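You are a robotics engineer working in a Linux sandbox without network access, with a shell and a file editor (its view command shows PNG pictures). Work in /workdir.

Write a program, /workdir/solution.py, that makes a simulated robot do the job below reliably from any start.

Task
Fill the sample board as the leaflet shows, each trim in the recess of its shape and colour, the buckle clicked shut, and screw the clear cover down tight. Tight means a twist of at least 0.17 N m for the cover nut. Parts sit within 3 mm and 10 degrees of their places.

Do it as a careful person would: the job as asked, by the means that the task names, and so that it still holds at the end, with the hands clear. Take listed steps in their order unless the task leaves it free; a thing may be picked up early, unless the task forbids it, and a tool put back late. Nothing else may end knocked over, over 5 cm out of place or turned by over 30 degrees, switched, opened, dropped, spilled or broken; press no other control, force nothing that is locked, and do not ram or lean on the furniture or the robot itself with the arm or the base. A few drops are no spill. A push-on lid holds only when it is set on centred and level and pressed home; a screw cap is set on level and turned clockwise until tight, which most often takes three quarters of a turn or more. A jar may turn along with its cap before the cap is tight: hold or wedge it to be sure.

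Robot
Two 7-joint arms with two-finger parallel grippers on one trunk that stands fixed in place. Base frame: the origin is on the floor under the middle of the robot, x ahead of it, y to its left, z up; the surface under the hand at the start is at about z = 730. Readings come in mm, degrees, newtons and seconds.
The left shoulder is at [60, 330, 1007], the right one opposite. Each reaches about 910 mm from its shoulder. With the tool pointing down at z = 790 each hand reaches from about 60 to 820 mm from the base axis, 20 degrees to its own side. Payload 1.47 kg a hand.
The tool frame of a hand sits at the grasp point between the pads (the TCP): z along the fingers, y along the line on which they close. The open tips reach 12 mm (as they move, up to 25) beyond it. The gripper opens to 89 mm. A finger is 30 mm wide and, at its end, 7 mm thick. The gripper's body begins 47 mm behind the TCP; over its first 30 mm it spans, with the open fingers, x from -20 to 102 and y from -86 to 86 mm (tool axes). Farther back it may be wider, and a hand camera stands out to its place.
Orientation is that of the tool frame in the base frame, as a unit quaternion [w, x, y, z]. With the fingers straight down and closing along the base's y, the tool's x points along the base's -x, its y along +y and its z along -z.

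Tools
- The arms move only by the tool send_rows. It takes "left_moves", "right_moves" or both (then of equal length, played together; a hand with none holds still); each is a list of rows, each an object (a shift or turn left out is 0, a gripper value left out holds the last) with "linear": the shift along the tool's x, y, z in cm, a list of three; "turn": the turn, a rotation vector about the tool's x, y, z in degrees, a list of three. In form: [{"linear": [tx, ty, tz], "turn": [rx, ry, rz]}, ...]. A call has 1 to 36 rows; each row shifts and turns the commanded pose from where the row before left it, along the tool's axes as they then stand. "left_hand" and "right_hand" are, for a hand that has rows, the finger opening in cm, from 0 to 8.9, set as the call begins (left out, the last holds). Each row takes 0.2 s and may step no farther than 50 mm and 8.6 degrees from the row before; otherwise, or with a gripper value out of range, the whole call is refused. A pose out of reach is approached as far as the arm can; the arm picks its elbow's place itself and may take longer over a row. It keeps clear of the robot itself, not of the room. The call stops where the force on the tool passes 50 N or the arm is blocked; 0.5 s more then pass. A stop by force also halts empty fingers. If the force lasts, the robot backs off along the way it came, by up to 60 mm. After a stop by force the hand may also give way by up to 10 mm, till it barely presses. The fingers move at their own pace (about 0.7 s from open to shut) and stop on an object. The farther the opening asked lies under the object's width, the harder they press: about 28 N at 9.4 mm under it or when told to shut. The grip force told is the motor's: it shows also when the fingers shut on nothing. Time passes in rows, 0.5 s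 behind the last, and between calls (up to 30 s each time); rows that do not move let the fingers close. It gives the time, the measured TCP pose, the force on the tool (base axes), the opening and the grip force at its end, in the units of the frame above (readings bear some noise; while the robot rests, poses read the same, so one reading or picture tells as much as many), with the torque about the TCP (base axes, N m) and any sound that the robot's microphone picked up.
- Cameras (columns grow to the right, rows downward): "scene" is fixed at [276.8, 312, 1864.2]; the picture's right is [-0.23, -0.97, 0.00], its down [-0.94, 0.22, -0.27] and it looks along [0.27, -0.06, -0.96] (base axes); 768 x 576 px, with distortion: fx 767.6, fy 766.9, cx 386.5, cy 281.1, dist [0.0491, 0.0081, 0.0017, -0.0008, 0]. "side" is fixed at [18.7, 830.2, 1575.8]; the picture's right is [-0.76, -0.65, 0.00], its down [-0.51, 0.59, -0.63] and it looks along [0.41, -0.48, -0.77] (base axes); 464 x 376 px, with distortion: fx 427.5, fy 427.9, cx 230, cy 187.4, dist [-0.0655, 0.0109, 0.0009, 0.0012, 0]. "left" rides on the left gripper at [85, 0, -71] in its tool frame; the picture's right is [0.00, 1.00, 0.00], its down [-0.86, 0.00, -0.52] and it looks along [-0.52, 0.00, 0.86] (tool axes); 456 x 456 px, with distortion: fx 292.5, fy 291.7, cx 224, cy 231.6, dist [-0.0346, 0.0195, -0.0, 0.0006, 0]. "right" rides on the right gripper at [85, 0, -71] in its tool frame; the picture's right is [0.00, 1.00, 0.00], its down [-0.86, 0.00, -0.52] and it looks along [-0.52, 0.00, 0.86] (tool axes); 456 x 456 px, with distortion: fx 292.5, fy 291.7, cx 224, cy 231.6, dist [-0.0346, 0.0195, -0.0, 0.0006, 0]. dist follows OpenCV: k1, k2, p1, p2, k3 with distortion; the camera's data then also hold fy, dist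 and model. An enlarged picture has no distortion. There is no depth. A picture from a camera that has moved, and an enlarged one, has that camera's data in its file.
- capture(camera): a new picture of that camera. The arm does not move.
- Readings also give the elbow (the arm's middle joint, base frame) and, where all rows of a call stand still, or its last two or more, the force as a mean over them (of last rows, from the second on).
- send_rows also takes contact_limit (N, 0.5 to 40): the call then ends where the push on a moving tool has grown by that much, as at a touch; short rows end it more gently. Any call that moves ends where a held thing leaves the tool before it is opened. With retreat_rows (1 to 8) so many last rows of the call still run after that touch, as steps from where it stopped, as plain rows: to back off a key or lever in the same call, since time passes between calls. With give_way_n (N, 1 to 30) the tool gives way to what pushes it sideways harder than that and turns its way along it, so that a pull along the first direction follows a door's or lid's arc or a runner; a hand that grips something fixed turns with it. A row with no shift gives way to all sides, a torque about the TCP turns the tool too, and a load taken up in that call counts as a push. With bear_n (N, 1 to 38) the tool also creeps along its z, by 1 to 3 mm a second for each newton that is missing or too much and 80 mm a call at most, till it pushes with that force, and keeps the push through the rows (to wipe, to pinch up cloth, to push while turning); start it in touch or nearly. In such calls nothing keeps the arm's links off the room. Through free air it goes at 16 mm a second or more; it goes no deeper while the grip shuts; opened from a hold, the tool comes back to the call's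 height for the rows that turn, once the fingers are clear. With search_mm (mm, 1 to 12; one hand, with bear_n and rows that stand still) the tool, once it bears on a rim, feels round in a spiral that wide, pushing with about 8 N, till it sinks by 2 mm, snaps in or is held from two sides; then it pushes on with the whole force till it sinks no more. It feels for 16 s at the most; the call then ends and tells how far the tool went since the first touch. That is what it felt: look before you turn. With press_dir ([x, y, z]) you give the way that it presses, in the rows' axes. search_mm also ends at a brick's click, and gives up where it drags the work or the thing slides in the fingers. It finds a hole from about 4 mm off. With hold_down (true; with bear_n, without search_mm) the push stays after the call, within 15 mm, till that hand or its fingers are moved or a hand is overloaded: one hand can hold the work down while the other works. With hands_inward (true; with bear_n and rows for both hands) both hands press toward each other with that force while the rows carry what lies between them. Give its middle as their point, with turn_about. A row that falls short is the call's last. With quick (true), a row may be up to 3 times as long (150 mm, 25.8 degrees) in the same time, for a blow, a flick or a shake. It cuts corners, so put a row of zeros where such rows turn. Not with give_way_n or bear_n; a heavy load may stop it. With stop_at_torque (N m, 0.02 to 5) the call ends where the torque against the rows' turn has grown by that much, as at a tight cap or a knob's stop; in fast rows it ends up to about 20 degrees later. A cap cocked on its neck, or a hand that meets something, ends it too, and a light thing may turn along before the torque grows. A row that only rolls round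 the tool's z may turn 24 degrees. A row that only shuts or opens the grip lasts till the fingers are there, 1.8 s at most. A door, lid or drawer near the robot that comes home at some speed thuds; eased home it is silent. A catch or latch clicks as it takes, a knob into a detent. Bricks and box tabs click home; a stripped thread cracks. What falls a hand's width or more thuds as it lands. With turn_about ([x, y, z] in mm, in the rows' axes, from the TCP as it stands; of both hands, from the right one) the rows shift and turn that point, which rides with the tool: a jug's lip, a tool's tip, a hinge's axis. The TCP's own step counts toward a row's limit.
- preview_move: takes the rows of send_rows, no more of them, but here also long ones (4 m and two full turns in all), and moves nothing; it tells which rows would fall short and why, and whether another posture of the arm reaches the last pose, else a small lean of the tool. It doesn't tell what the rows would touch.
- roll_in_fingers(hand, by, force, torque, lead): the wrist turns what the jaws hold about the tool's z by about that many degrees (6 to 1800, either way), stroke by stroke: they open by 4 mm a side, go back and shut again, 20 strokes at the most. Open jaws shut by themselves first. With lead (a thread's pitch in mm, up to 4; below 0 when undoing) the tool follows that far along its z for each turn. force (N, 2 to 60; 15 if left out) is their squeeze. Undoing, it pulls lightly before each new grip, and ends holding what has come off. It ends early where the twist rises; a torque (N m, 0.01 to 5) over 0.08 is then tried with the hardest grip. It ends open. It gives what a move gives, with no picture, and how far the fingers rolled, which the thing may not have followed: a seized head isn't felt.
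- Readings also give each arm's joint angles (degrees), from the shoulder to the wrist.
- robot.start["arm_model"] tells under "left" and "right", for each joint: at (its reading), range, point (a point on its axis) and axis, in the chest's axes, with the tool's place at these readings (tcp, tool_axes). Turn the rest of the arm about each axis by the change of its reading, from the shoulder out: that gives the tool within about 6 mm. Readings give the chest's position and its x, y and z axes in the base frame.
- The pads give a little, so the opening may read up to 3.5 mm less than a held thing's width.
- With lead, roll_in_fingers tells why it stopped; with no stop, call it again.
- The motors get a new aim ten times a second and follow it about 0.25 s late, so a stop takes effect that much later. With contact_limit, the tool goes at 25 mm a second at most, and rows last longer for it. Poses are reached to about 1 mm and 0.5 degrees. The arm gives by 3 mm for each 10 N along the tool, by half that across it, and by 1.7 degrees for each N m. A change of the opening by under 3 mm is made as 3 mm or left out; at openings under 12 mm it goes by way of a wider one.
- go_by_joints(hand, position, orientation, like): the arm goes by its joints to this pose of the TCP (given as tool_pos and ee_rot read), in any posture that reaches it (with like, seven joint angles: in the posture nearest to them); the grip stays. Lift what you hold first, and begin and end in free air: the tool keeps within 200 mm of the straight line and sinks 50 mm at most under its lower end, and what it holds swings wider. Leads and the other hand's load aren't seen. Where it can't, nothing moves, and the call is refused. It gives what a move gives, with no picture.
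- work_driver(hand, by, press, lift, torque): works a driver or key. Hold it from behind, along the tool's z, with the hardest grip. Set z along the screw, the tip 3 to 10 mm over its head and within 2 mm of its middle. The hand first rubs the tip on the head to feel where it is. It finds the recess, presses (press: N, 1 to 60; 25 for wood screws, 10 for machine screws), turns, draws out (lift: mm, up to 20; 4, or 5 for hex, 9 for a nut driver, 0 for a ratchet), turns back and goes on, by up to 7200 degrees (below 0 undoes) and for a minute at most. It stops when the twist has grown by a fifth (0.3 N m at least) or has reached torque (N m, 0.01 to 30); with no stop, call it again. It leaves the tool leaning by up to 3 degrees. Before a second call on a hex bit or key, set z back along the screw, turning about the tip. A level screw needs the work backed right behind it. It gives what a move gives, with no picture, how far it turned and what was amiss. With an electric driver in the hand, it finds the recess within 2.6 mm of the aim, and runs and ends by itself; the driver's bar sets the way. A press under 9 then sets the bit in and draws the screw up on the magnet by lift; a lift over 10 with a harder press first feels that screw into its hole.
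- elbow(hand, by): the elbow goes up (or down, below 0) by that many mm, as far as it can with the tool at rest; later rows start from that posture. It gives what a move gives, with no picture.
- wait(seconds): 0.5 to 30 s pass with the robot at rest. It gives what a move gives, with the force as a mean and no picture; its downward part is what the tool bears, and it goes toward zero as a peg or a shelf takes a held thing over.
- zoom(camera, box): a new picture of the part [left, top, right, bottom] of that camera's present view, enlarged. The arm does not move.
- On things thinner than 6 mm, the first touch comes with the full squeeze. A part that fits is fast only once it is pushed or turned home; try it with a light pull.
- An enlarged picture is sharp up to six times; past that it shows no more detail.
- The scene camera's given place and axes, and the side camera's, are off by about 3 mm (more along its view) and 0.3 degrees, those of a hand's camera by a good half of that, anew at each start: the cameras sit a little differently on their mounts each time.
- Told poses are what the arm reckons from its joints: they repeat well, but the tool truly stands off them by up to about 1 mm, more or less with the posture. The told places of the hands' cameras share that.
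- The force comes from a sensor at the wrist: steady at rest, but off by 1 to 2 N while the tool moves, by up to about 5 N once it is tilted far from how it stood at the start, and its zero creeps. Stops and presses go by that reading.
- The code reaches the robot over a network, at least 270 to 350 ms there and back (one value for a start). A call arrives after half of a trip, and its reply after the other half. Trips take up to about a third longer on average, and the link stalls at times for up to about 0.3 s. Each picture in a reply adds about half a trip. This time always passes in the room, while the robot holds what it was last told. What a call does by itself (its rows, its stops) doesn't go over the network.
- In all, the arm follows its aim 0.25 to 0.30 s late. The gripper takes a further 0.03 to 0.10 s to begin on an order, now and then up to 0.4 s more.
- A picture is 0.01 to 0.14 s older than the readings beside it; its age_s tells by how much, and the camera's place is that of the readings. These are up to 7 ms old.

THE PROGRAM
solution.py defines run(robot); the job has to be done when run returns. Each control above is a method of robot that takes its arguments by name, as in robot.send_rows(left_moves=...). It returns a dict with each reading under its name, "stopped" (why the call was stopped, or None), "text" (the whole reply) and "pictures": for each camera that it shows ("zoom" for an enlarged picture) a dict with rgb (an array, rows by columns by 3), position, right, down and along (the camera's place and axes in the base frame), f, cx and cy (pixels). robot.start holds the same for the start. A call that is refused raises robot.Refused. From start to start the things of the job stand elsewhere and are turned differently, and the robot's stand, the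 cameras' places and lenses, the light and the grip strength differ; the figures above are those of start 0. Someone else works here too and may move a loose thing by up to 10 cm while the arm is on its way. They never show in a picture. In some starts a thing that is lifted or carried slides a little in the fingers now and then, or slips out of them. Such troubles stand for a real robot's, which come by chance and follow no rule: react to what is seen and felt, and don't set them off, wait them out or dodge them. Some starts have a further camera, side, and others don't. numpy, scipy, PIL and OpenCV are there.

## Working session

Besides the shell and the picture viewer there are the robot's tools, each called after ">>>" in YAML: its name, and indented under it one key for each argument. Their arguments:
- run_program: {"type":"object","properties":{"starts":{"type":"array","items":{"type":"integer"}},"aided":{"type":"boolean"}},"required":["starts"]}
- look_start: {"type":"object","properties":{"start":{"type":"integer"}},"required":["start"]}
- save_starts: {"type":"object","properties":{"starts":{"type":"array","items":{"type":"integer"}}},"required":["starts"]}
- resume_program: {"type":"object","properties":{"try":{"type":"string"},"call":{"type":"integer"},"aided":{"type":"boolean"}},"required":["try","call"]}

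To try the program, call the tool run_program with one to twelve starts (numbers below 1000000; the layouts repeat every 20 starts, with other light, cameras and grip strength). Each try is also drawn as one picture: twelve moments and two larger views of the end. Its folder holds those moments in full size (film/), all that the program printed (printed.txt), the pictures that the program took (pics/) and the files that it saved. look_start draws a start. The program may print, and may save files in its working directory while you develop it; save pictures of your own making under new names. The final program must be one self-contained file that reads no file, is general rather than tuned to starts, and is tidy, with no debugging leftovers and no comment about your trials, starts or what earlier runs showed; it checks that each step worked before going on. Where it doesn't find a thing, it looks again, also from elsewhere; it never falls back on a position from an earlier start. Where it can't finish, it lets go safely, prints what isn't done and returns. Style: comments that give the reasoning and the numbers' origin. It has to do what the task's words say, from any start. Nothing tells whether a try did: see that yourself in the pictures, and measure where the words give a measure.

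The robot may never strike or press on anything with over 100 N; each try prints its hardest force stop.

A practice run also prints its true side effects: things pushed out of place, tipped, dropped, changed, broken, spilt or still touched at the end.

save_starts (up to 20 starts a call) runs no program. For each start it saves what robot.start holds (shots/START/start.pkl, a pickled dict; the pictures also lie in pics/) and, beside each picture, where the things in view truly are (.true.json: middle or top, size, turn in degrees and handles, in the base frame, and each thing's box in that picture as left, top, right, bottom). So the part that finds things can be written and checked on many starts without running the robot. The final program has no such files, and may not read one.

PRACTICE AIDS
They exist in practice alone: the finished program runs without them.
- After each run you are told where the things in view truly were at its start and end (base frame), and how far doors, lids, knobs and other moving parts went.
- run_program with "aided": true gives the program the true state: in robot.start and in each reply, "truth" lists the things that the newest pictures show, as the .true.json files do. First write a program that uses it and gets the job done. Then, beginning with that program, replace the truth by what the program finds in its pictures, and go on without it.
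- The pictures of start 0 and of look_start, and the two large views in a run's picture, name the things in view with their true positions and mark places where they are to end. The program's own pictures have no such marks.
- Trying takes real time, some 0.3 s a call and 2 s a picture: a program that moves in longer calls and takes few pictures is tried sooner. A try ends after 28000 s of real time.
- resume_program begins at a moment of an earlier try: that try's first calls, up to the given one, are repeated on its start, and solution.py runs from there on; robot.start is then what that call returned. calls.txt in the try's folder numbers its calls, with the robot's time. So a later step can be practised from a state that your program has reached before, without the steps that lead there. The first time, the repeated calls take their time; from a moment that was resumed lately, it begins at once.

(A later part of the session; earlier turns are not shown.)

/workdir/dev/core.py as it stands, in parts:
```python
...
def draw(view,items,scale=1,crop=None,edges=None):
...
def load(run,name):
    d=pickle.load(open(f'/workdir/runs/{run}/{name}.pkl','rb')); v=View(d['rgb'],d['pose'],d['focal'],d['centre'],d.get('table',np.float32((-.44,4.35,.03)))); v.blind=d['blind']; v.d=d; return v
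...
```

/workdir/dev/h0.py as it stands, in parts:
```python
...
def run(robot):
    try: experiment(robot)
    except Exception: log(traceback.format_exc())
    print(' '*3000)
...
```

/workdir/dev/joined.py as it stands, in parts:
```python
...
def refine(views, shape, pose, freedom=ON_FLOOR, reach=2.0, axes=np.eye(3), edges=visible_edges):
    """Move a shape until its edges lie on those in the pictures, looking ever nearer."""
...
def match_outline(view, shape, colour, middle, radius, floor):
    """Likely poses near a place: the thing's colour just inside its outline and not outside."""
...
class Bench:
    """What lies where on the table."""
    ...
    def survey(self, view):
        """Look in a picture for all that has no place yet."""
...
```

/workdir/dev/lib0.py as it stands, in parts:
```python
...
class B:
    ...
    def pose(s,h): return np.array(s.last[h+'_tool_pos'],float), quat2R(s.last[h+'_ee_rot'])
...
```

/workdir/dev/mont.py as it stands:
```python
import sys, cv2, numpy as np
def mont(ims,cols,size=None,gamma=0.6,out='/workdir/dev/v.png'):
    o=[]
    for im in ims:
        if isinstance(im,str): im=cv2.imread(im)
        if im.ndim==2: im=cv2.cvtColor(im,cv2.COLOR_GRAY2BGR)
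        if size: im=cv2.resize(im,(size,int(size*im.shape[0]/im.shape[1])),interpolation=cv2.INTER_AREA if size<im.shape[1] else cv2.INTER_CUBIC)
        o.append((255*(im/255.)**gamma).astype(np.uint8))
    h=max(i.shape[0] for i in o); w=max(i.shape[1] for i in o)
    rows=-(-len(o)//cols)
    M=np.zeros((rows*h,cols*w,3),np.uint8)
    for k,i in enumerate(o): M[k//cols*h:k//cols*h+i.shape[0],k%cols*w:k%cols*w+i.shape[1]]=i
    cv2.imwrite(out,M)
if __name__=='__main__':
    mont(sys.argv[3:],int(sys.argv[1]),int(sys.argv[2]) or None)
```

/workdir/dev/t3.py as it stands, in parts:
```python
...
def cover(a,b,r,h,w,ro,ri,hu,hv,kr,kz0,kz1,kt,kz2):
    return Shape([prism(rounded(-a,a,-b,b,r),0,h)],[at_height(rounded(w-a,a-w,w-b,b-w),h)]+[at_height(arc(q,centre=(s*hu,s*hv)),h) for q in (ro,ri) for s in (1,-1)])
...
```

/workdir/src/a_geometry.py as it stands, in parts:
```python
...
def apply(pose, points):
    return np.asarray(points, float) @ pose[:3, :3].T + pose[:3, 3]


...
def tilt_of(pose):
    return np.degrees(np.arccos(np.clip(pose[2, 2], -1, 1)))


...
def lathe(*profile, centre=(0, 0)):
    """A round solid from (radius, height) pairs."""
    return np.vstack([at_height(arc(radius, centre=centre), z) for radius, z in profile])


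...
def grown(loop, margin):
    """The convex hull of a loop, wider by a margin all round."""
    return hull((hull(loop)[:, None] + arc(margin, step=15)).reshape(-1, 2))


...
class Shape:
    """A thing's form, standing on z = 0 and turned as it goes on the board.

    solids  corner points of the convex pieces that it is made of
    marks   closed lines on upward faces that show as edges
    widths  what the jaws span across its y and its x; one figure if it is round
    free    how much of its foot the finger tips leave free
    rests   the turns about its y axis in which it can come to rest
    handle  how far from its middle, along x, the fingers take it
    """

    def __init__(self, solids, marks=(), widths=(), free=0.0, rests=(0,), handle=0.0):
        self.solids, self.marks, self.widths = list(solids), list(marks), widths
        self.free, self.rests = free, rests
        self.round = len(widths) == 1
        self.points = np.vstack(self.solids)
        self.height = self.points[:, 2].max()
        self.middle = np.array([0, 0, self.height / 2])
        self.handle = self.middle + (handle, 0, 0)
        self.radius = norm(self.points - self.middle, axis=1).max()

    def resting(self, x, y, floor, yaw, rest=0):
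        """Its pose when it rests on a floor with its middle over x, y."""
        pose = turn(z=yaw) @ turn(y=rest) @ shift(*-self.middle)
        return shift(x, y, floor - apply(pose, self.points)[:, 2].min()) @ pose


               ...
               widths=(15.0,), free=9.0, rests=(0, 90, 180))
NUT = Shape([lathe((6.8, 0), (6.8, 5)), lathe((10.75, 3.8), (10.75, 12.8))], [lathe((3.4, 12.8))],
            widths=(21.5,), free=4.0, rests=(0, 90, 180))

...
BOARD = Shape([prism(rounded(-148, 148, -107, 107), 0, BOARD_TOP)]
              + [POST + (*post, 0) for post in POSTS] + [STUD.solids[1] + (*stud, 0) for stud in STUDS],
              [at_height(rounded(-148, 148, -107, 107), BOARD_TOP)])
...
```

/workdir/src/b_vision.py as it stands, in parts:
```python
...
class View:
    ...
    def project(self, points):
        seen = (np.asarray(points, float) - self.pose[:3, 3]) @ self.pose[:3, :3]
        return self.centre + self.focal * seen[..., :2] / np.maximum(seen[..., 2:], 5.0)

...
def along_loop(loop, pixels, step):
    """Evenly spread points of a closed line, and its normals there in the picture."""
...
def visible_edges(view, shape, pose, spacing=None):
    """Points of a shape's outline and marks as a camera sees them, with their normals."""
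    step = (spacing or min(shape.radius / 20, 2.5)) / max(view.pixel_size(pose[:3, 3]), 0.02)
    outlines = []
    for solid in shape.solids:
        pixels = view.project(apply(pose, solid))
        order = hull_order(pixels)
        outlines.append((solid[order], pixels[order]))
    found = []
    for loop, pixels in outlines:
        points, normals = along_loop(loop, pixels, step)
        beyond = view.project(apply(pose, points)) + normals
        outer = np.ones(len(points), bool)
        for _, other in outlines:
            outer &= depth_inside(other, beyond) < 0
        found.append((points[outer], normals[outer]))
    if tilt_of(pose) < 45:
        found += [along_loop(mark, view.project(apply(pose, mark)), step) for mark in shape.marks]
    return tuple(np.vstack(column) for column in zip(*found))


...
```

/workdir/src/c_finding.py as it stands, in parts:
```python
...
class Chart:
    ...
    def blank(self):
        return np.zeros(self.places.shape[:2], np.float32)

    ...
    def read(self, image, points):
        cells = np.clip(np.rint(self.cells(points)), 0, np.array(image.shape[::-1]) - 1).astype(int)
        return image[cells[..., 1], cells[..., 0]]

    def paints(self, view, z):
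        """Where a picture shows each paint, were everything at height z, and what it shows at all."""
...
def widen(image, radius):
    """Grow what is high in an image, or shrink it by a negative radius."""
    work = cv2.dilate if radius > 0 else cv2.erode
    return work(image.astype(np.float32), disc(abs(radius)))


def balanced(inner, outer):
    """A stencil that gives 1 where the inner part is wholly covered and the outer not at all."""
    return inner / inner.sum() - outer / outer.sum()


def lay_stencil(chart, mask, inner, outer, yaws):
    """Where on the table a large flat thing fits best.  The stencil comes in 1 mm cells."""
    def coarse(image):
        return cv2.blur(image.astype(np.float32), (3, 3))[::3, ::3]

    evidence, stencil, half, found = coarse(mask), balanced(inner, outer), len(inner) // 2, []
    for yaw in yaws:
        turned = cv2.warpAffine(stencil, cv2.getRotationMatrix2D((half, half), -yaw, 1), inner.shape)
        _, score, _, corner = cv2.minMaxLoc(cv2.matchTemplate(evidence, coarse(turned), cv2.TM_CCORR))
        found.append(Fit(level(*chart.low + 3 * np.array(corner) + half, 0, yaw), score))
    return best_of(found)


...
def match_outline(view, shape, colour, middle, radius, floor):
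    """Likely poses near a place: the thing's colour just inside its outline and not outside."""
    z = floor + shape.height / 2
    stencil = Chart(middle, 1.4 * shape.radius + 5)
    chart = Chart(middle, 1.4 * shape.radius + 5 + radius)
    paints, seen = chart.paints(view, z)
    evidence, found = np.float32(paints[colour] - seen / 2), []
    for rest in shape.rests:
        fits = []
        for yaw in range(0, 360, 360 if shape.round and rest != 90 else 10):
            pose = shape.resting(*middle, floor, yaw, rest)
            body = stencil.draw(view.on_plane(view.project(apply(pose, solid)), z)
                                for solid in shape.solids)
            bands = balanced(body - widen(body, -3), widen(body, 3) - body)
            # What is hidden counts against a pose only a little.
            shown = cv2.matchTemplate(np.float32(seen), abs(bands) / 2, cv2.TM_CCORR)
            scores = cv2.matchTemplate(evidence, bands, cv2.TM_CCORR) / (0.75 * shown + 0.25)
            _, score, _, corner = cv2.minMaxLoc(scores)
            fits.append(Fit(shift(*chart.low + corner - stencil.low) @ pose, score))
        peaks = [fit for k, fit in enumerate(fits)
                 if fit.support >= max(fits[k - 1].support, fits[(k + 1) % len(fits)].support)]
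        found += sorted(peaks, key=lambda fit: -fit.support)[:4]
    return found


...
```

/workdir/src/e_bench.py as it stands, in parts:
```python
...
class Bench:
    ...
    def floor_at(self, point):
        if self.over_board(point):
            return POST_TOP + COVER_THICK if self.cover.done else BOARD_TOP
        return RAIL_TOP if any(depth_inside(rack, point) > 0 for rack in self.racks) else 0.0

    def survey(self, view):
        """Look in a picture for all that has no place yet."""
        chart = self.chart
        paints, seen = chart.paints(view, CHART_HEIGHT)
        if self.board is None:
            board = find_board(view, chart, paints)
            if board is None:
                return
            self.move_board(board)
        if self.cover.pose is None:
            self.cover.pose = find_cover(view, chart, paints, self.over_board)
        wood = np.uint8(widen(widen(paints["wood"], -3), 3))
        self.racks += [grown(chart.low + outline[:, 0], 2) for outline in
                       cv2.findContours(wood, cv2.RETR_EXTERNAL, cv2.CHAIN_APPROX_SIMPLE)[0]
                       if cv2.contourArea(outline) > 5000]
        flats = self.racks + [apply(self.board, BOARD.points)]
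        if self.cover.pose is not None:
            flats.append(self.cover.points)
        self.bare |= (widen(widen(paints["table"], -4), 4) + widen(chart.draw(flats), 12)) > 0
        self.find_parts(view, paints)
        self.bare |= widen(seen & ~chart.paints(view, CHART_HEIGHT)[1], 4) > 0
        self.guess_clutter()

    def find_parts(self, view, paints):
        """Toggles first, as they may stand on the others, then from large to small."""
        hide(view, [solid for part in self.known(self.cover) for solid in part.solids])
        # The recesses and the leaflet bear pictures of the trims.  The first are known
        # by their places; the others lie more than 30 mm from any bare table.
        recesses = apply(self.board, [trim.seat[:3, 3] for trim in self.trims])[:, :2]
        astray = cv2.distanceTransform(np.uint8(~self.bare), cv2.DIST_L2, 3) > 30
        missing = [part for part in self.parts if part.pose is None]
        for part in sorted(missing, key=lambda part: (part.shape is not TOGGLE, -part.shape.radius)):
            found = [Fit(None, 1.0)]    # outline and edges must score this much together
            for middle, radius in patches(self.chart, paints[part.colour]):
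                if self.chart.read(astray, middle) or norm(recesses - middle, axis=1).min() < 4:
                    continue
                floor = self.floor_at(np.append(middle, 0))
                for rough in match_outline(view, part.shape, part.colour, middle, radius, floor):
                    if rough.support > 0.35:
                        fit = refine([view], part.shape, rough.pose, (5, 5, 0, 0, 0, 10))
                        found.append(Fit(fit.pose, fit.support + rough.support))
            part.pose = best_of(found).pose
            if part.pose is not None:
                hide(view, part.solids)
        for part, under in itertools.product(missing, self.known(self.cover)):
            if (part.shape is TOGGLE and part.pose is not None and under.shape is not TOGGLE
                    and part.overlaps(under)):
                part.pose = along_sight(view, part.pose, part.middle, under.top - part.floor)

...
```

View /workdir/dev/v.png

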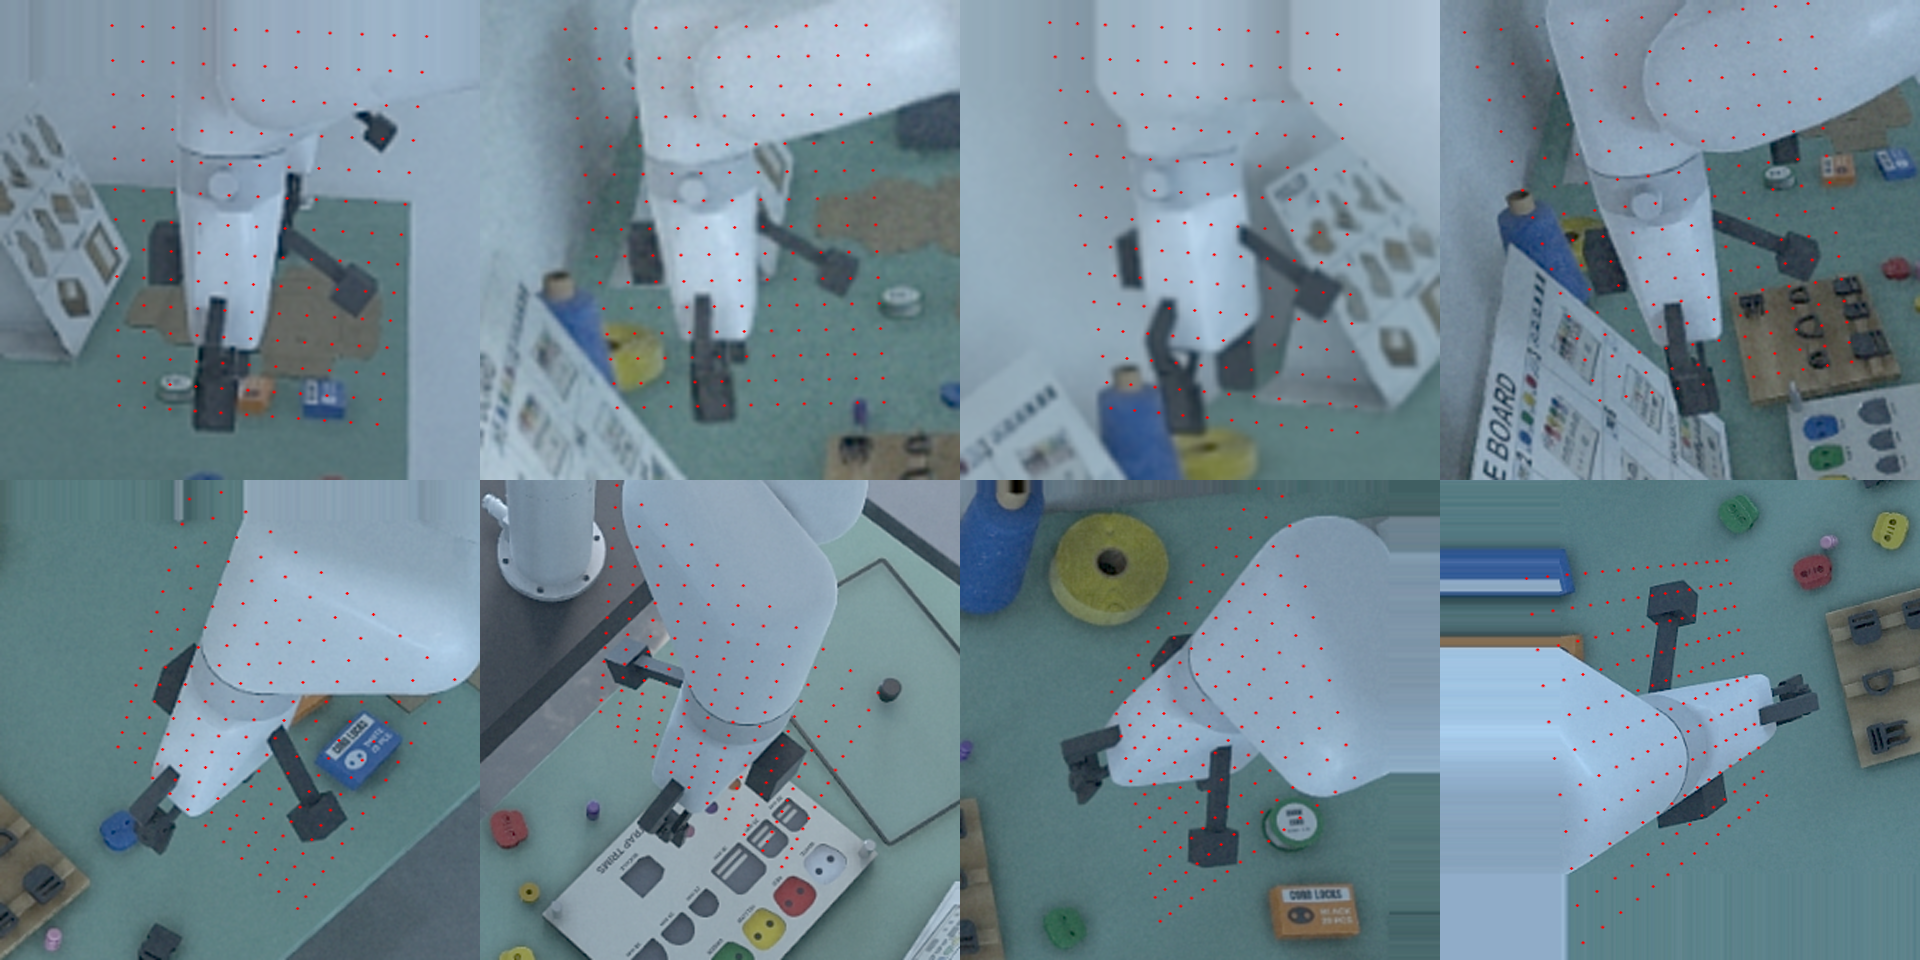

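```bash
cd /workdir && sed -i 's/coarse(mask), balanced(inner, outer), len/coarse(mask), 9 * balanced(inner, outer), len/' src/c_finding.py; cd dev; python3 c6.py 21 24 25 26 27 33 34 35 37 38
```

```text
21 17.4 [414.24 149.44  -0.49] yaw -89.9 tilt 0.0 [] [0.81] [0.82] 1.67/1.6/0.8 1.51/1.4/0.0 1.33/0.9/1.0 1.48/1.1/0.7 1.54/0.9/1.0 1.62/0.0/0.8 1.48/1.0/1.0 1.70/1.1/0.7 1.64/1.2/0.8 1.53/1.1/0.0 1.48/0.9/0.0 1.71/1.1/1.0 1.54/1.1/1.1 1.58/0.8/1.0 1.54/1.1/1.0 1.58/1.1/1.0 1.14/1.1/1.1 1.12/1.1/0.6
    -1,-1,-0y-0 -0,-1,-0y0 -0,-1,-0y-0 -0,-1,-0y0 -0,-1,-0y-0 -0,-1,-0y1 1,-1,-0y1 0,-1,-0y1 0,-1,-0y1 0,-1,-0y1 -0,-1,-0y0 -1,-1,0t0 -0,-0,0t0 -0,-1,-0t0 0,-1,-1y-0 -1,-2,-12y0 [0, 0]
24 25.7 [561.92 251.1   -0.67] yaw -90.0 tilt 0.0 [] [0.80] [0.88] 1.74/1.6/1.1 1.61/1.5/0.8 1.48/1.4/1.1 1.62/1.1/0.8 1.62/1.0/1.1 1.48/0.7/0.9 1.55/1.1/1.0 1.74/1.2/0.9 1.67/1.1/0.0 1.59/1.1/0.0 1.41/0.9/0.0 1.72/1.1/0.8 1.68/1.2/1.2 1.60/0.8/1.1 1.55/1.1/1.3 1.61/1.2/1.3 1.14/1.1/1.1 1.41/1.4/1.1
    -3,2,-0y0 -4,2,-0y1 -3,1,-0y-0 -2,1,-0y-1 -3,2,-0y-0 -3,2,-0y0 -3,2,-0y-0 -3,2,-0y-0 -3,2,-0y0 -3,2,-0y0 -3,2,-0y0 -3,1,-0t0 -3,1,-0t0 -3,1,-0t0 -3,1,-1y0 -3,0,-12y0 [90, 180]
25 21.5 [515.94 146.05   2.65] yaw -89.7 tilt 0.0 [] [0.79] [0.91] 1.77/1.6/1.0 1.57/1.4/0.9 1.41/1.3/1.1 1.65/1.2/0.8 1.60/0.0/1.2 1.55/0.0/1.1 1.59/1.1/1.0 1.77/1.1/0.9 1.65/1.1/0.0 1.66/1.1/0.0 1.48/1.0/0.0 1.77/1.1/0.9 1.65/1.2/1.1 1.67/0.8/1.1 1.46/1.0/1.3 1.59/1.2/1.4 1.16/1.1/1.1 1.38/1.4/1.1
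    2,-4,-0y-0 2,-4,-0y0 2,-5,-0y-0 4,-6,-0y0 4,-5,-0y1 4,-5,-0y-0 4,-5,-0y-0 3,-4,-0y-0 3,-4,0y-0 4,-5,0y0 4,-5,0y-0 2,-3,0t0 2,-4,-0t0 5,-4,-0t0 3,-6,-1y-0 -0,-4,-12y0 [90, 180]
26 27.0 [516.42  95.88   4.69] yaw -90.2 tilt 0.0 [] [0.76] [0.90] 1.88/1.7/0.0 1.59/1.5/0.8 1.77/1.6/1.0 1.58/1.1/1.3 1.65/0.0/1.2 1.56/0.8/0.9 1.41/1.0/1.0 1.76/1.1/0.9 1.56/1.1/1.1 1.67/1.1/1.1 1.50/1.0/0.8 1.73/1.1/1.1 1.58/1.1/1.3 1.60/1.1/1.2 1.61/1.1/1.3 1.64/1.0/1.2 1.24/1.2/1.2 1.22/1.1/1.2
    2,-3,-0y-0 1,-5,-0y0 1,-5,-0y0 1,-5,-0y-0 2,-6,-0y0 2,-6,0y-1 2,-6,0y-0 2,-5,0y-0 3,-5,0y-0 3,-5,0y-0 3,-5,0y-0 1,-4,-1t0 2,-4,-0t0 -1,-4,7t0 1,-4,-1y-0 5,-4,-11y-0 [180, 90]
27 21.0 [567.17 251.86   2.23] yaw -89.9 tilt 0.0 [] [0.78] [0.90] 1.63/1.5/0.9 1.53/1.4/0.7 1.37/0.9/1.2 1.67/1.2/0.8 1.54/1.0/1.0 1.44/0.0/1.2 1.54/1.0/1.1 1.69/1.1/0.8 1.58/1.1/0.0 1.65/1.1/0.0 1.50/1.0/0.0 1.70/1.2/0.8 1.59/1.1/1.2 1.56/1.2/1.3 1.48/1.0/1.2 1.57/0.9/1.5 1.39/1.3/1.2 1.17/1.2/0.6
    3,1,-0y0 2,1,-0y-0 3,1,-0y-0 3,2,-0y-1 4,1,-0y0 3,2,-0y0 3,2,-0y0 3,2,-0y0 3,2,0y-0 3,2,0y0 3,2,0y0 4,2,-1t90 3,2,0t0 3,2,-0t0 3,2,-1y0 2,2,-11y0 [180, 180]
33 22.4 [467.1  291.77   3.76] yaw -90.2 tilt 0.0 [] [0.77] [0.83] 1.74/1.5/1.1 1.64/1.6/0.9 1.76/1.7/1.0 1.57/1.1/0.9 1.63/0.0/1.0 1.54/0.7/1.0 1.52/1.0/1.0 1.78/1.2/0.9 1.51/1.2/0.0 1.61/1.1/0.0 1.53/1.0/0.0 1.72/1.1/1.4 1.58/1.1/1.1 1.59/1.2/1.1 1.53/1.1/1.3 1.60/1.0/1.2 1.23/1.1/1.2 1.16/1.1/1.1
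    2,-9,-0y0 2,-9,-0y0 2,-8,-0y0 2,-9,-0y1 3,-10,-0y0 2,-10,-0y-1 3,-10,0y-0 3,-9,0y-0 3,-9,0y-1 3,-10,0y0 3,-10,0y-0 2,-9,0t0 2,-9,-0t0 3,-11,-0t0 2,-9,-1y0 4,-8,-11y-0 [180, 90]
34 22.1 [461.59 151.21   3.4 ] yaw -89.6 tilt 0.0 [] [0.78] [0.87] 1.56/1.1/1.2 1.29/1.2/0.8 1.29/1.3/0.9 1.45/1.1/0.8 1.62/0.0/1.4 1.55/0.0/0.8 1.53/1.1/1.4 1.64/1.1/0.7 1.47/1.0/0.0 1.55/1.0/0.0 1.37/0.9/0.0 1.66/1.0/0.8 1.54/1.2/1.1 1.61/1.0/1.1 1.55/1.1/1.5 1.57/0.9/1.3 1.25/1.2/1.2 1.22/1.2/1.2
    -1,1,-0y1 -4,1,-0y-0 -3,2,-0y0 -3,1,-0y-0 -2,1,-0y0 -2,2,-0y1 -2,2,-0y0 -3,2,-0y0 -2,2,-0y0 -2,2,-0y0 -2,2,-0y0 -1,3,-0t0 -4,1,0t0 -1,1,0t90 -2,0,-1y1 -6,3,-12y-0 [0, 0]
35 26.4 [514.6  200.15  10.3 ] yaw -90.0 tilt 0.0 [] [0.76] [0.92] 1.73/1.7/1.0 1.80/1.6/0.9 1.38/1.2/1.0 1.72/1.3/1.1 1.65/0.9/1.2 1.54/0.7/0.8 1.54/1.0/1.1 1.73/1.1/1.1 1.56/1.2/1.0 1.65/1.2/1.0 1.46/1.0/1.0 1.77/1.1/0.9 1.56/1.1/1.2 1.68/0.8/1.3 1.64/1.2/1.2 1.62/0.9/1.4 1.21/1.1/1.1 1.69/1.7/1.1
    1,1,-0y0 1,-1,-0y0 4,-1,-0y0 2,1,-0y0 2,-1,-0y-0 2,-0,-0y-0 2,-1,0y0 2,-0,0y0 3,0,0y-0 3,-1,0y0 3,-0,0y0 3,-0,-0t0 2,-2,0t0 2,1,-0t0 1,-1,-1y0 2,3,-11y-0 [90, 180]
37 14.9 [569.65 199.08   3.09] yaw -89.9 tilt 0.0 [] [0.76] [0.89] 1.69/1.6/1.0 1.59/1.5/0.9 1.57/1.5/1.0 1.55/1.1/0.8 1.66/0.0/1.1 1.61/0.7/0.9 1.50/1.1/1.1 1.77/1.2/0.9 1.67/1.1/0.0 1.65/1.0/0.0 1.50/0.9/0.0 1.76/1.2/1.0 1.59/1.1/1.3 1.63/0.9/1.2 1.50/1.0/1.3 1.59/1.1/1.3 1.39/1.4/1.2 1.43/1.2/1.2
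    5,-1,-0y-1 6,-3,-0y0 6,-3,-0y1 5,-2,-0y0 6,-2,-0y1 6,-2,-0y-0 6,-2,0y0 6,-2,0y0 6,-2,-0y1 6,-2,0y0 6,-2,0y0 1,-0,9t0 6,-2,-0t0 6,-1,-0t0 6,-3,-1y0 5,-1,-10y-0 [0, 90]
38 21.7 [415.44 250.71  -4.39] yaw -89.8 tilt 0.0 [] [0.80] [0.86] 1.76/1.7/0.8 1.52/1.4/0.8 1.51/1.4/1.0 1.57/1.1/0.7 1.64/0.0/1.0 1.50/0.7/1.0 1.47/1.0/0.9 1.71/1.1/0.9 1.58/1.1/0.0 1.62/1.1/0.0 1.34/0.9/0.0 1.66/1.0/0.8 1.54/1.1/1.1 1.61/0.8/1.1 1.56/1.2/1.2 1.56/1.2/1.2 1.30/1.3/1.1 1.50/1.5/1.1
    0,-1,-0y0 1,0,-0y0 1,1,-0y0 1,0,-0y-0 1,1,-0y0 0,1,-0y0 0,1,-0y0 -0,0,-0y0 -1,1,-0y0 0,1,-0y0 -0,1,-0y0 -1,2,-0t0 -0,0,-0t0 1,1,-0t0 1,1,-1y0 -1,-2,-12y-0 [90, 0]
```

View /workdir/dev/v.png

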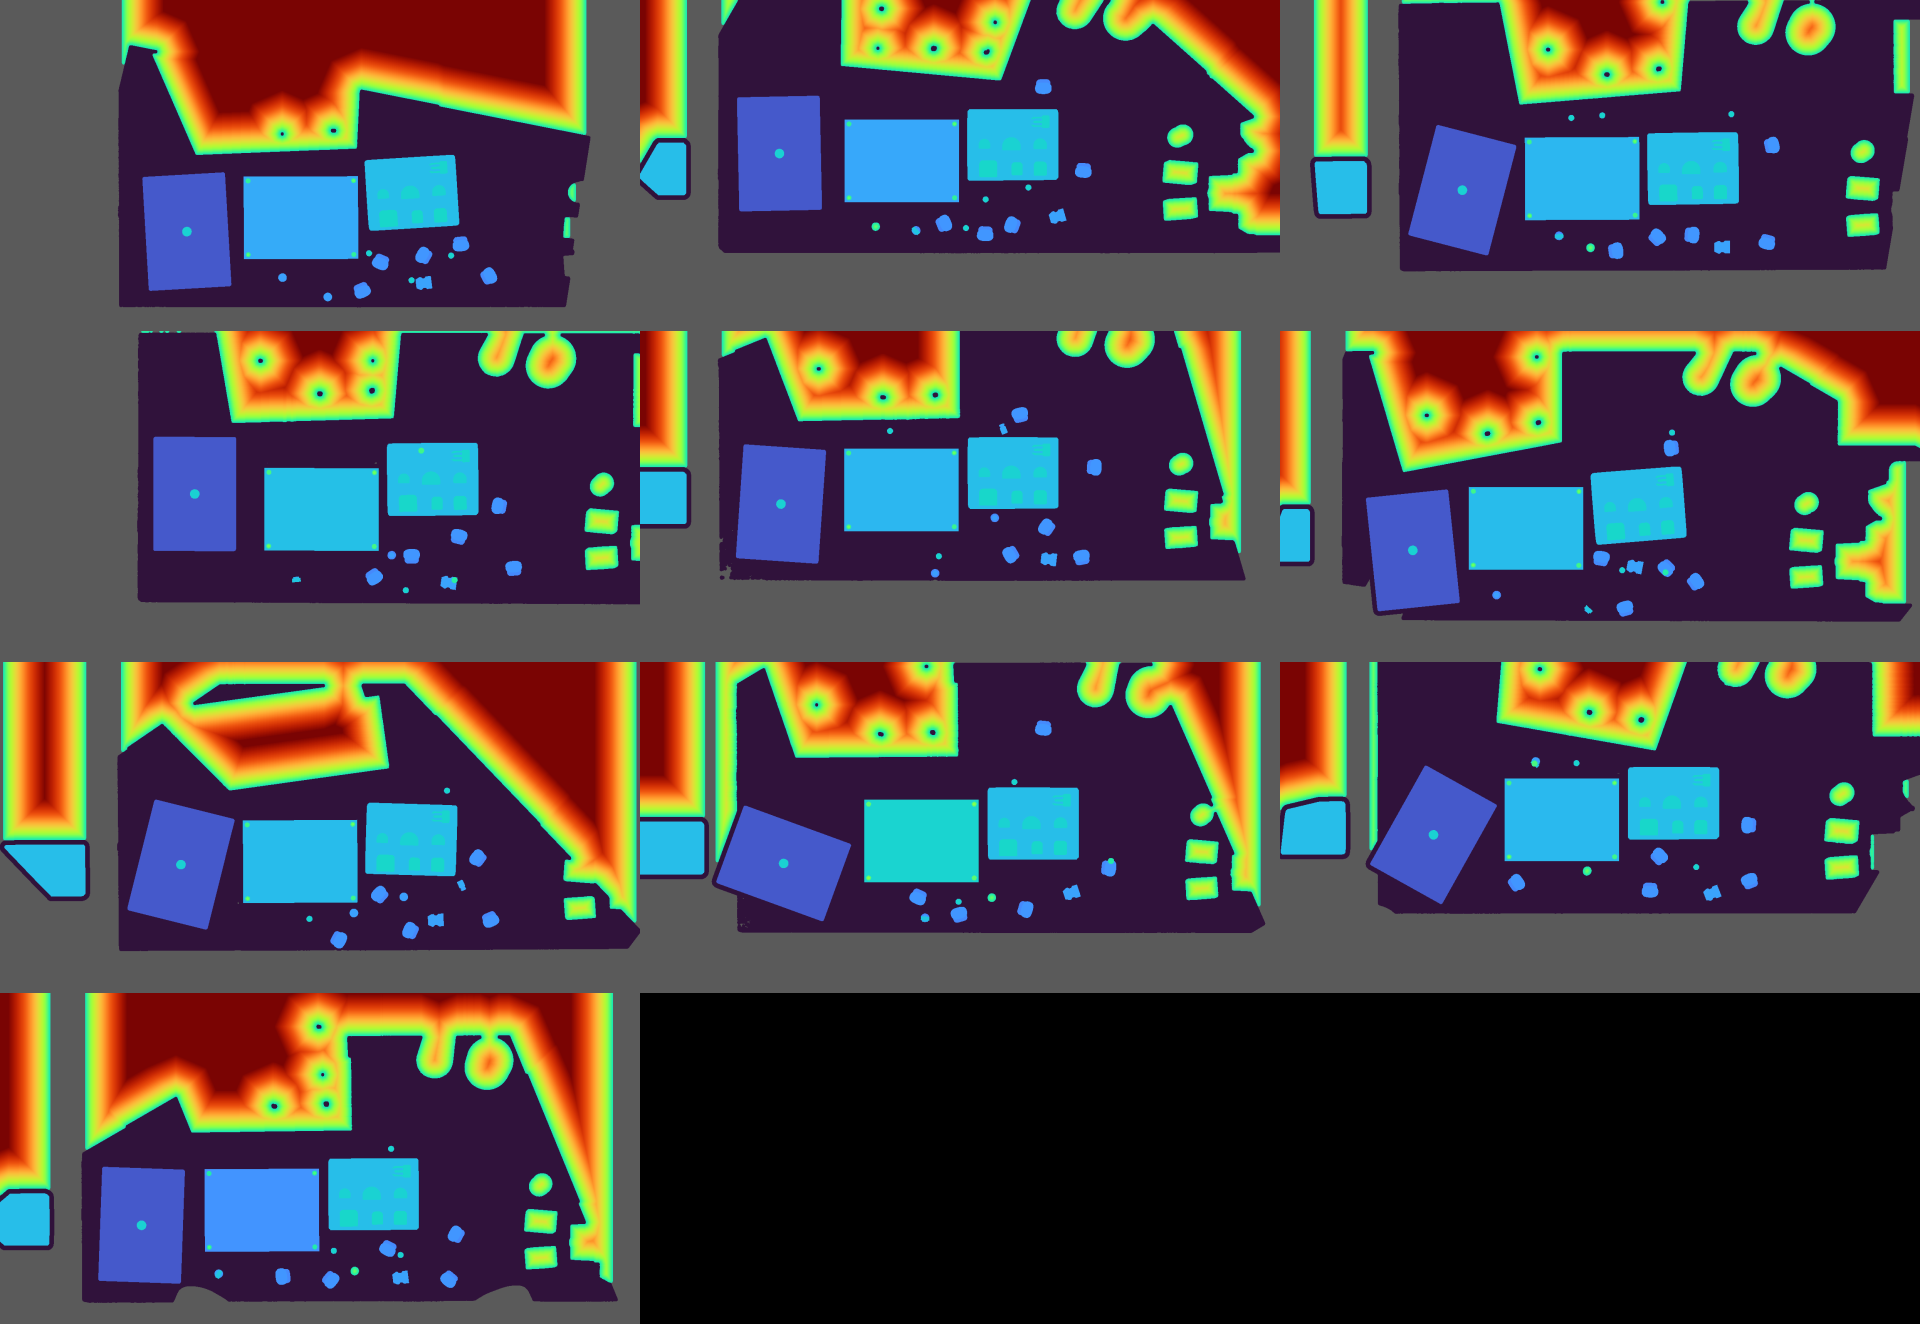

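```bash
cd /workdir/dev; cat > c7.py <<'EOF'
from core import *
ims=[]
for i in (24,25,26,27,33):
    d=pickle.load(open(f'/tmp/bench{i}.pkl','rb')); v=load(f'018_start{i}','scene')
    for P in d['poses'][-3:-1]:
        c=apply(P,NUT.middle); C=match_outline(v,NUT,'yellow',c[:2],8,0); F=[refine([v],NUT,k.pose,(5,5,0,0,0,10)) for k in C]
        print([(round(tilt_of(k.pose)),round(k.support,2),round(float(f.support),2)) for k,f in zip(C,F)]); ims.append(draw(v,[(NUT,F[0].pose)],crop=(c,20,300)))
for n in ('nut_hover','nut_pre'):
    v=load('012_start0',n); C=match_outline(v,NUT,'yellow',np.array([370.6,275.4]),8,0); F=[refine([v],NUT,k.pose,(5,5,1,0,0,10)) for k in C]
    print([(round(tilt_of(k.pose)),round(k.support,2),round(float(f.support),2)) for k,f in zip(C,F)]); c=apply(F[0].pose,NUT.middle); ims+=[draw(v,[(NUT,F[0].pose)],crop=(c,20,300)),draw(v,[],crop=(c,20,300))]
mont(ims,5,None,1,'/workdir/dev/v1.png')
import cProfile,pstats
v=load('018_start24','scene'); b=Bench(); cProfile.run('b.survey(v)','/tmp/prof'); pstats.Stats('/tmp/prof').sort_stats('cumtime').print_stats(14)
EOF
python3 c7.py | cut -c1-150
```

```text
[(0, 0.43, 0.68), (90, 0.65, 0.5), (90, 0.62, 0.51), (90, 0.62, 0.45), (90, 0.62, 0.49), (180, 0.44, 0.69)]
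[(0, 0.42, 0.67), (90, 0.64, 0.45), (90, 0.64, 0.49), (90, 0.63, 0.48), (90, 0.61, 0.42), (180, 0.42, 0.68)]
[(0, 0.44, 0.69), (90, 0.64, 0.5), (90, 0.64, 0.48), (90, 0.63, 0.48), (90, 0.63, 0.5), (180, 0.45, 0.67)]
[(0, 0.45, 0.69), (90, 0.64, 0.48), (90, 0.64, 0.51), (90, 0.63, 0.49), (90, 0.63, 0.48), (180, 0.46, 0.67)]
[(0, 0.4, 0.81), (90, 0.67, 0.56), (90, 0.66, 0.56), (90, 0.66, 0.52), (90, 0.65, 0.52), (180, 0.42, 0.81)]
[(0, 0.43, 0.65), (90, 0.66, 0.52), (90, 0.66, 0.48), (90, 0.66, 0.54), (90, 0.65, 0.55), (180, 0.42, 0.61)]
[(0, 0.44, 0.86), (90, 0.56, 0.44), (90, 0.56, 0.49), (90, 0.55, 0.5), (90, 0.54, 0.48), (180, 0.43, 0.93)]
[(0, 0.41, 0.7), (90, 0.62, 0.47), (90, 0.61, 0.53), (90, 0.6, 0.51), (90, 0.6, 0.49), (180, 0.43, 0.73)]
[(0, 0.43, 0.71), (90, 0.61, 0.48), (90, 0.61, 0.47), (90, 0.6, 0.46), (90, 0.6, 0.47), (180, 0.43, 0.77)]
[(0, 0.43, 0.69), (90, 0.64, 0.51), (90, 0.61, 0.52), (90, 0.61, 0.49), (90, 0.61, 0.47), (180, 0.43, 0.63)]
[(0, 0.58, 0.92), (90, 0.73, 0.53), (90, 0.72, 0.51), (90, 0.71, 0.49), (90, 0.71, 0.52), (180, 0.71, 0.92)]
[(0, 0.54, 0.73), (90, 0.57, 0.38), (90, 0.54, 0.37), (90, 0.54, 0.37), (90, 0.53, 0.56), (180, 0.66, 0.7)]
Sun Jan  3 04:21:18 2027    /tmp/prof

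         2565147 function calls in 24.091 seconds

   Ordered by: cumulative time
   List reduced from 225 to 14 due to restriction <14>

   ncalls  tottime  percall  cumtime  percall filename:lineno(function)
        1    0.000    0.000   24.091   24.091 {built-in method builtins.exec}
        1    0.002    0.002   24.091   24.091 <string>:1(<module>)
        1    0.004    0.004   24.089   24.089 /workdir/dev/joined.py:942(survey)
        1    0.018    0.018   21.822   21.822 /workdir/dev/joined.py:965(find_parts)
      207    0.631    0.003   16.826    0.081 /workdir/dev/joined.py:561(match_outline)
    15166   12.829    0.001   12.829    0.001 {matchTemplate}
      294    0.480    0.002    4.773    0.016 /workdir/dev/joined.py:398(refine)
     1675    0.145    0.000    2.195    0.001 /workdir/dev/joined.py:340(visible_edges)
      209    0.387    0.002    1.724    0.008 /workdir/dev/joined.py:502(paints)
     7483    0.039    0.000    1.443    0.000 /workdir/dev/joined.py:492(draw)
     1608    0.332    0.000    1.167    0.001 /workdir/dev/joined.py:373(nearest_edges)
    15007    0.042    0.000    0.988    0.000 /workdir/dev/joined.py:513(widen)
     9977    0.273    0.000    0.977    0.000 /workdir/dev/joined.py:122(depth_inside)
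    28060    0.948    0.000    0.955    0.000 /workdir/dev/joined.py:279(project)
```

View /workdir/dev/v1.png

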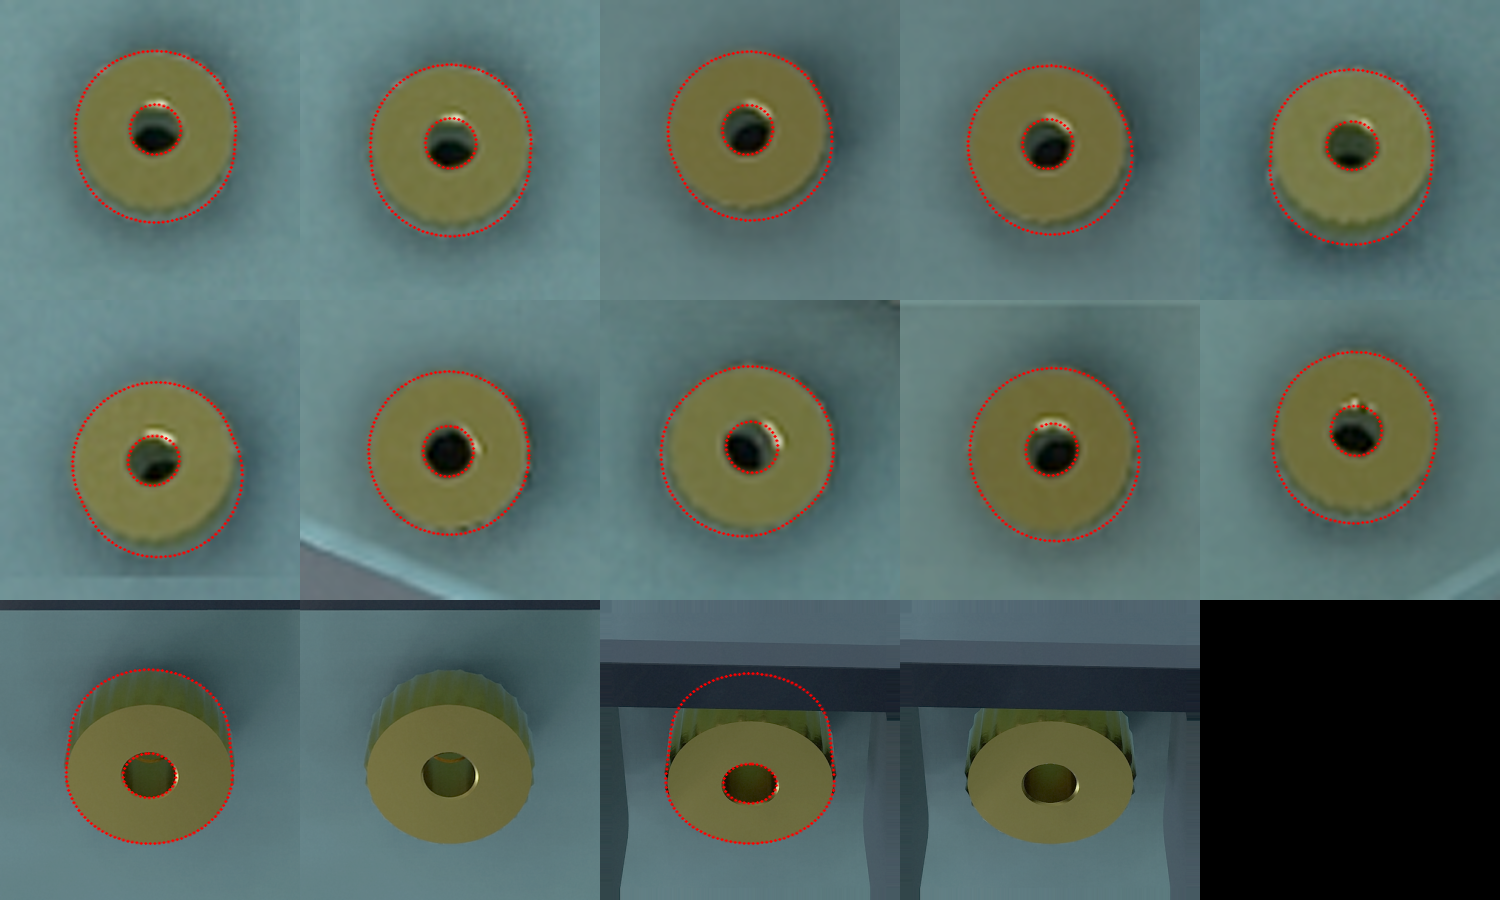

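```bash
cd /workdir && python3 - <<'EOF'
p='src/a_geometry.py'; s=open(p).read()
s=s.replace('''NUT = Shape([lathe((6.8, 0), (6.8, 5)), lathe((10.75, 3.8), (10.75, 12.8))], [lathe((3.4, 12.8))],
''','''NUT = Shape([lathe((6.8, 0), (6.8, 5)), lathe((10.75, 3.8), (10.75, 12.4), (10.4, 12.8))],
            [lathe(circle) for circle in ((3.4, 12.8), (10.4, 12.8), (3.4, 0), (6.8, 0))],
''').replace("marks   closed lines on upward faces that show as edges","marks   closed lines that show as edges, on its underside (z = 0) or on upward faces")
open(p,'w').write(s)
p='src/b_vision.py'; s=open(p).read()
s=s.replace('''    if tilt_of(pose) < 45:
        found += [along_loop(mark, view.project(apply(pose, mark)), step) for mark in shape.marks]
''','''    eye = apply(inv(pose), view.pose[:3, 3])
    found += [along_loop(mark, view.project(apply(pose, mark)), step) for mark in shape.marks
              if (eye[2] if mark[0, 2] > 0 else -eye[2]) > 0.3 * norm(eye)]
''')
open(p,'w').write(s)
p='src/c_finding.py'; s=open(p).read()
s=s.replace('''            shown = cv2.matchTemplate(np.float32(seen), abs(bands) / 2, cv2.TM_CCORR)
''','''            shown = 1 if seen.all() else cv2.matchTemplate(np.float32(seen), abs(bands) / 2, cv2.TM_CCORR)
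''')
s=s.replace('''def balanced(''','''def large_areas(mask):
    """The outlines of a mask's areas of more than 50 square cm, with thin bridges cut."""
    outlines, _ = cv2.findContours(np.uint8(widen(widen(mask, -3), 3)), cv2.RETR_EXTERNAL,
                                   cv2.CHAIN_APPROX_SIMPLE)
    return [outline for outline in outlines if cv2.contourArea(outline) > 5000]


def balanced(''')
open(p,'w').write(s)
p='src/e_bench.py'; s=open(p).read()
old=s[s.index('        wood = np.uint8('):s.index('        self.find_parts(view, paints)')]
s=s.replace(old,'''        self.racks += [grown(chart.low + outline[:, 0], 2) for outline in large_areas(paints["wood"])]
        flats = self.racks + [apply(self.board, BOARD.points)]
        if self.cover.pose is not None:
            flats.append(self.cover.points)
        table = cv2.drawContours(chart.blank(), large_areas(paints["table"]), -1, 1, cv2.FILLED)
        self.bare |= table * paints["table"] + widen(chart.draw(flats), 12) > 0
''')
s=s.replace('''                if self.chart.read(astray, middle) or norm(recesses - middle, axis=1).min() < 4:
                    continue
                floor = self.floor_at(np.append(middle, 0))
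                for rough in match_outline(view, part.shape, part.colour, middle, radius, floor):
''','''                if (self.chart.read(astray, middle) or norm(recesses - middle, axis=1).min() < 4
                        or radius < 0.3 * min(part.shape.widths)):
                    continue
                floor, play = self.floor_at(np.append(middle, 0)), abs(radius - min(part.shape.widths) / 2)
                for rough in match_outline(view, part.shape, part.colour, middle, play + 6, floor):
''')
open(p,'w').write(s)
EOF
cd dev; python3 c6.py 21 24 25 26 27 33 34 35 37 38 | awk 'NR%2==1{print $1,$2,$(NF-1),$NF; next}{print $(NF-1),$NF}'; python3 c7.py | tail -24 | cut -c1-150
```

```text
21 12.9 1.28/1.0/1.3 1.27/1.0/0.6
[0, 0]
24 13.4 1.18/1.2/1.2 1.15/1.1/0.6
[0, 0]
25 11.6 1.25/1.2/1.2 1.22/1.1/1.0
[0, 0]
26 15.8 1.28/1.2/1.2 1.22/1.2/1.2
[0, 90]
27 12.7 1.38/1.1/1.2 1.19/1.1/0.6
[0, 0]
33 12.4 1.22/1.1/1.2 1.21/1.1/0.6
[0, 0]
34 17.3 1.34/1.1/1.3 1.33/1.1/0.6
[0, 0]
35 19.4 1.20/1.2/1.2 1.20/1.1/0.8
[0, 0]
37 13.2 1.36/1.3/1.3 1.26/1.2/1.2
[180, 90]
38 15.4 1.26/1.1/1.2 1.24/1.2/0.6
[0, 0]
Sun Jan  3 04:25:02 2027    /tmp/prof

         2243071 function calls in 16.601 seconds

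   Ordered by: cumulative time
   List reduced from 226 to 14 due to restriction <14>

   ncalls  tottime  percall  cumtime  percall filename:lineno(function)
        1    0.000    0.000   16.601   16.601 {built-in method builtins.exec}
        1    0.002    0.002   16.601   16.601 <string>:1(<module>)
        1    0.004    0.004   16.599   16.599 /workdir/dev/joined.py:951(survey)
        1    0.016    0.016   14.239   14.239 /workdir/dev/joined.py:972(find_parts)
      142    0.423    0.003    9.231    0.065 /workdir/dev/joined.py:570(match_outline)
     7800    6.493    0.001    6.493    0.001 {matchTemplate}
      281    0.482    0.002    4.811    0.017 /workdir/dev/joined.py:400(refine)
     1550    0.155    0.000    2.321    0.001 /workdir/dev/joined.py:341(visible_edges)
      144    0.283    0.002    1.505    0.010 /workdir/dev/joined.py:504(paints)
     5137    0.029    0.000    1.129    0.000 /workdir/dev/joined.py:494(draw)
     1478    0.320    0.000    1.106    0.001 /workdir/dev/joined.py:375(nearest_edges)
        2    0.011    0.006    0.977    0.488 /workdir/dev/joined.py:533(lay_stencil)
     9283    0.264    0.000    0.948    0.000 /workdir/dev/joined.py:122(depth_inside)
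    22620    0.878    0.000    0.884    0.000 /workdir/dev/joined.py:280(project)
```

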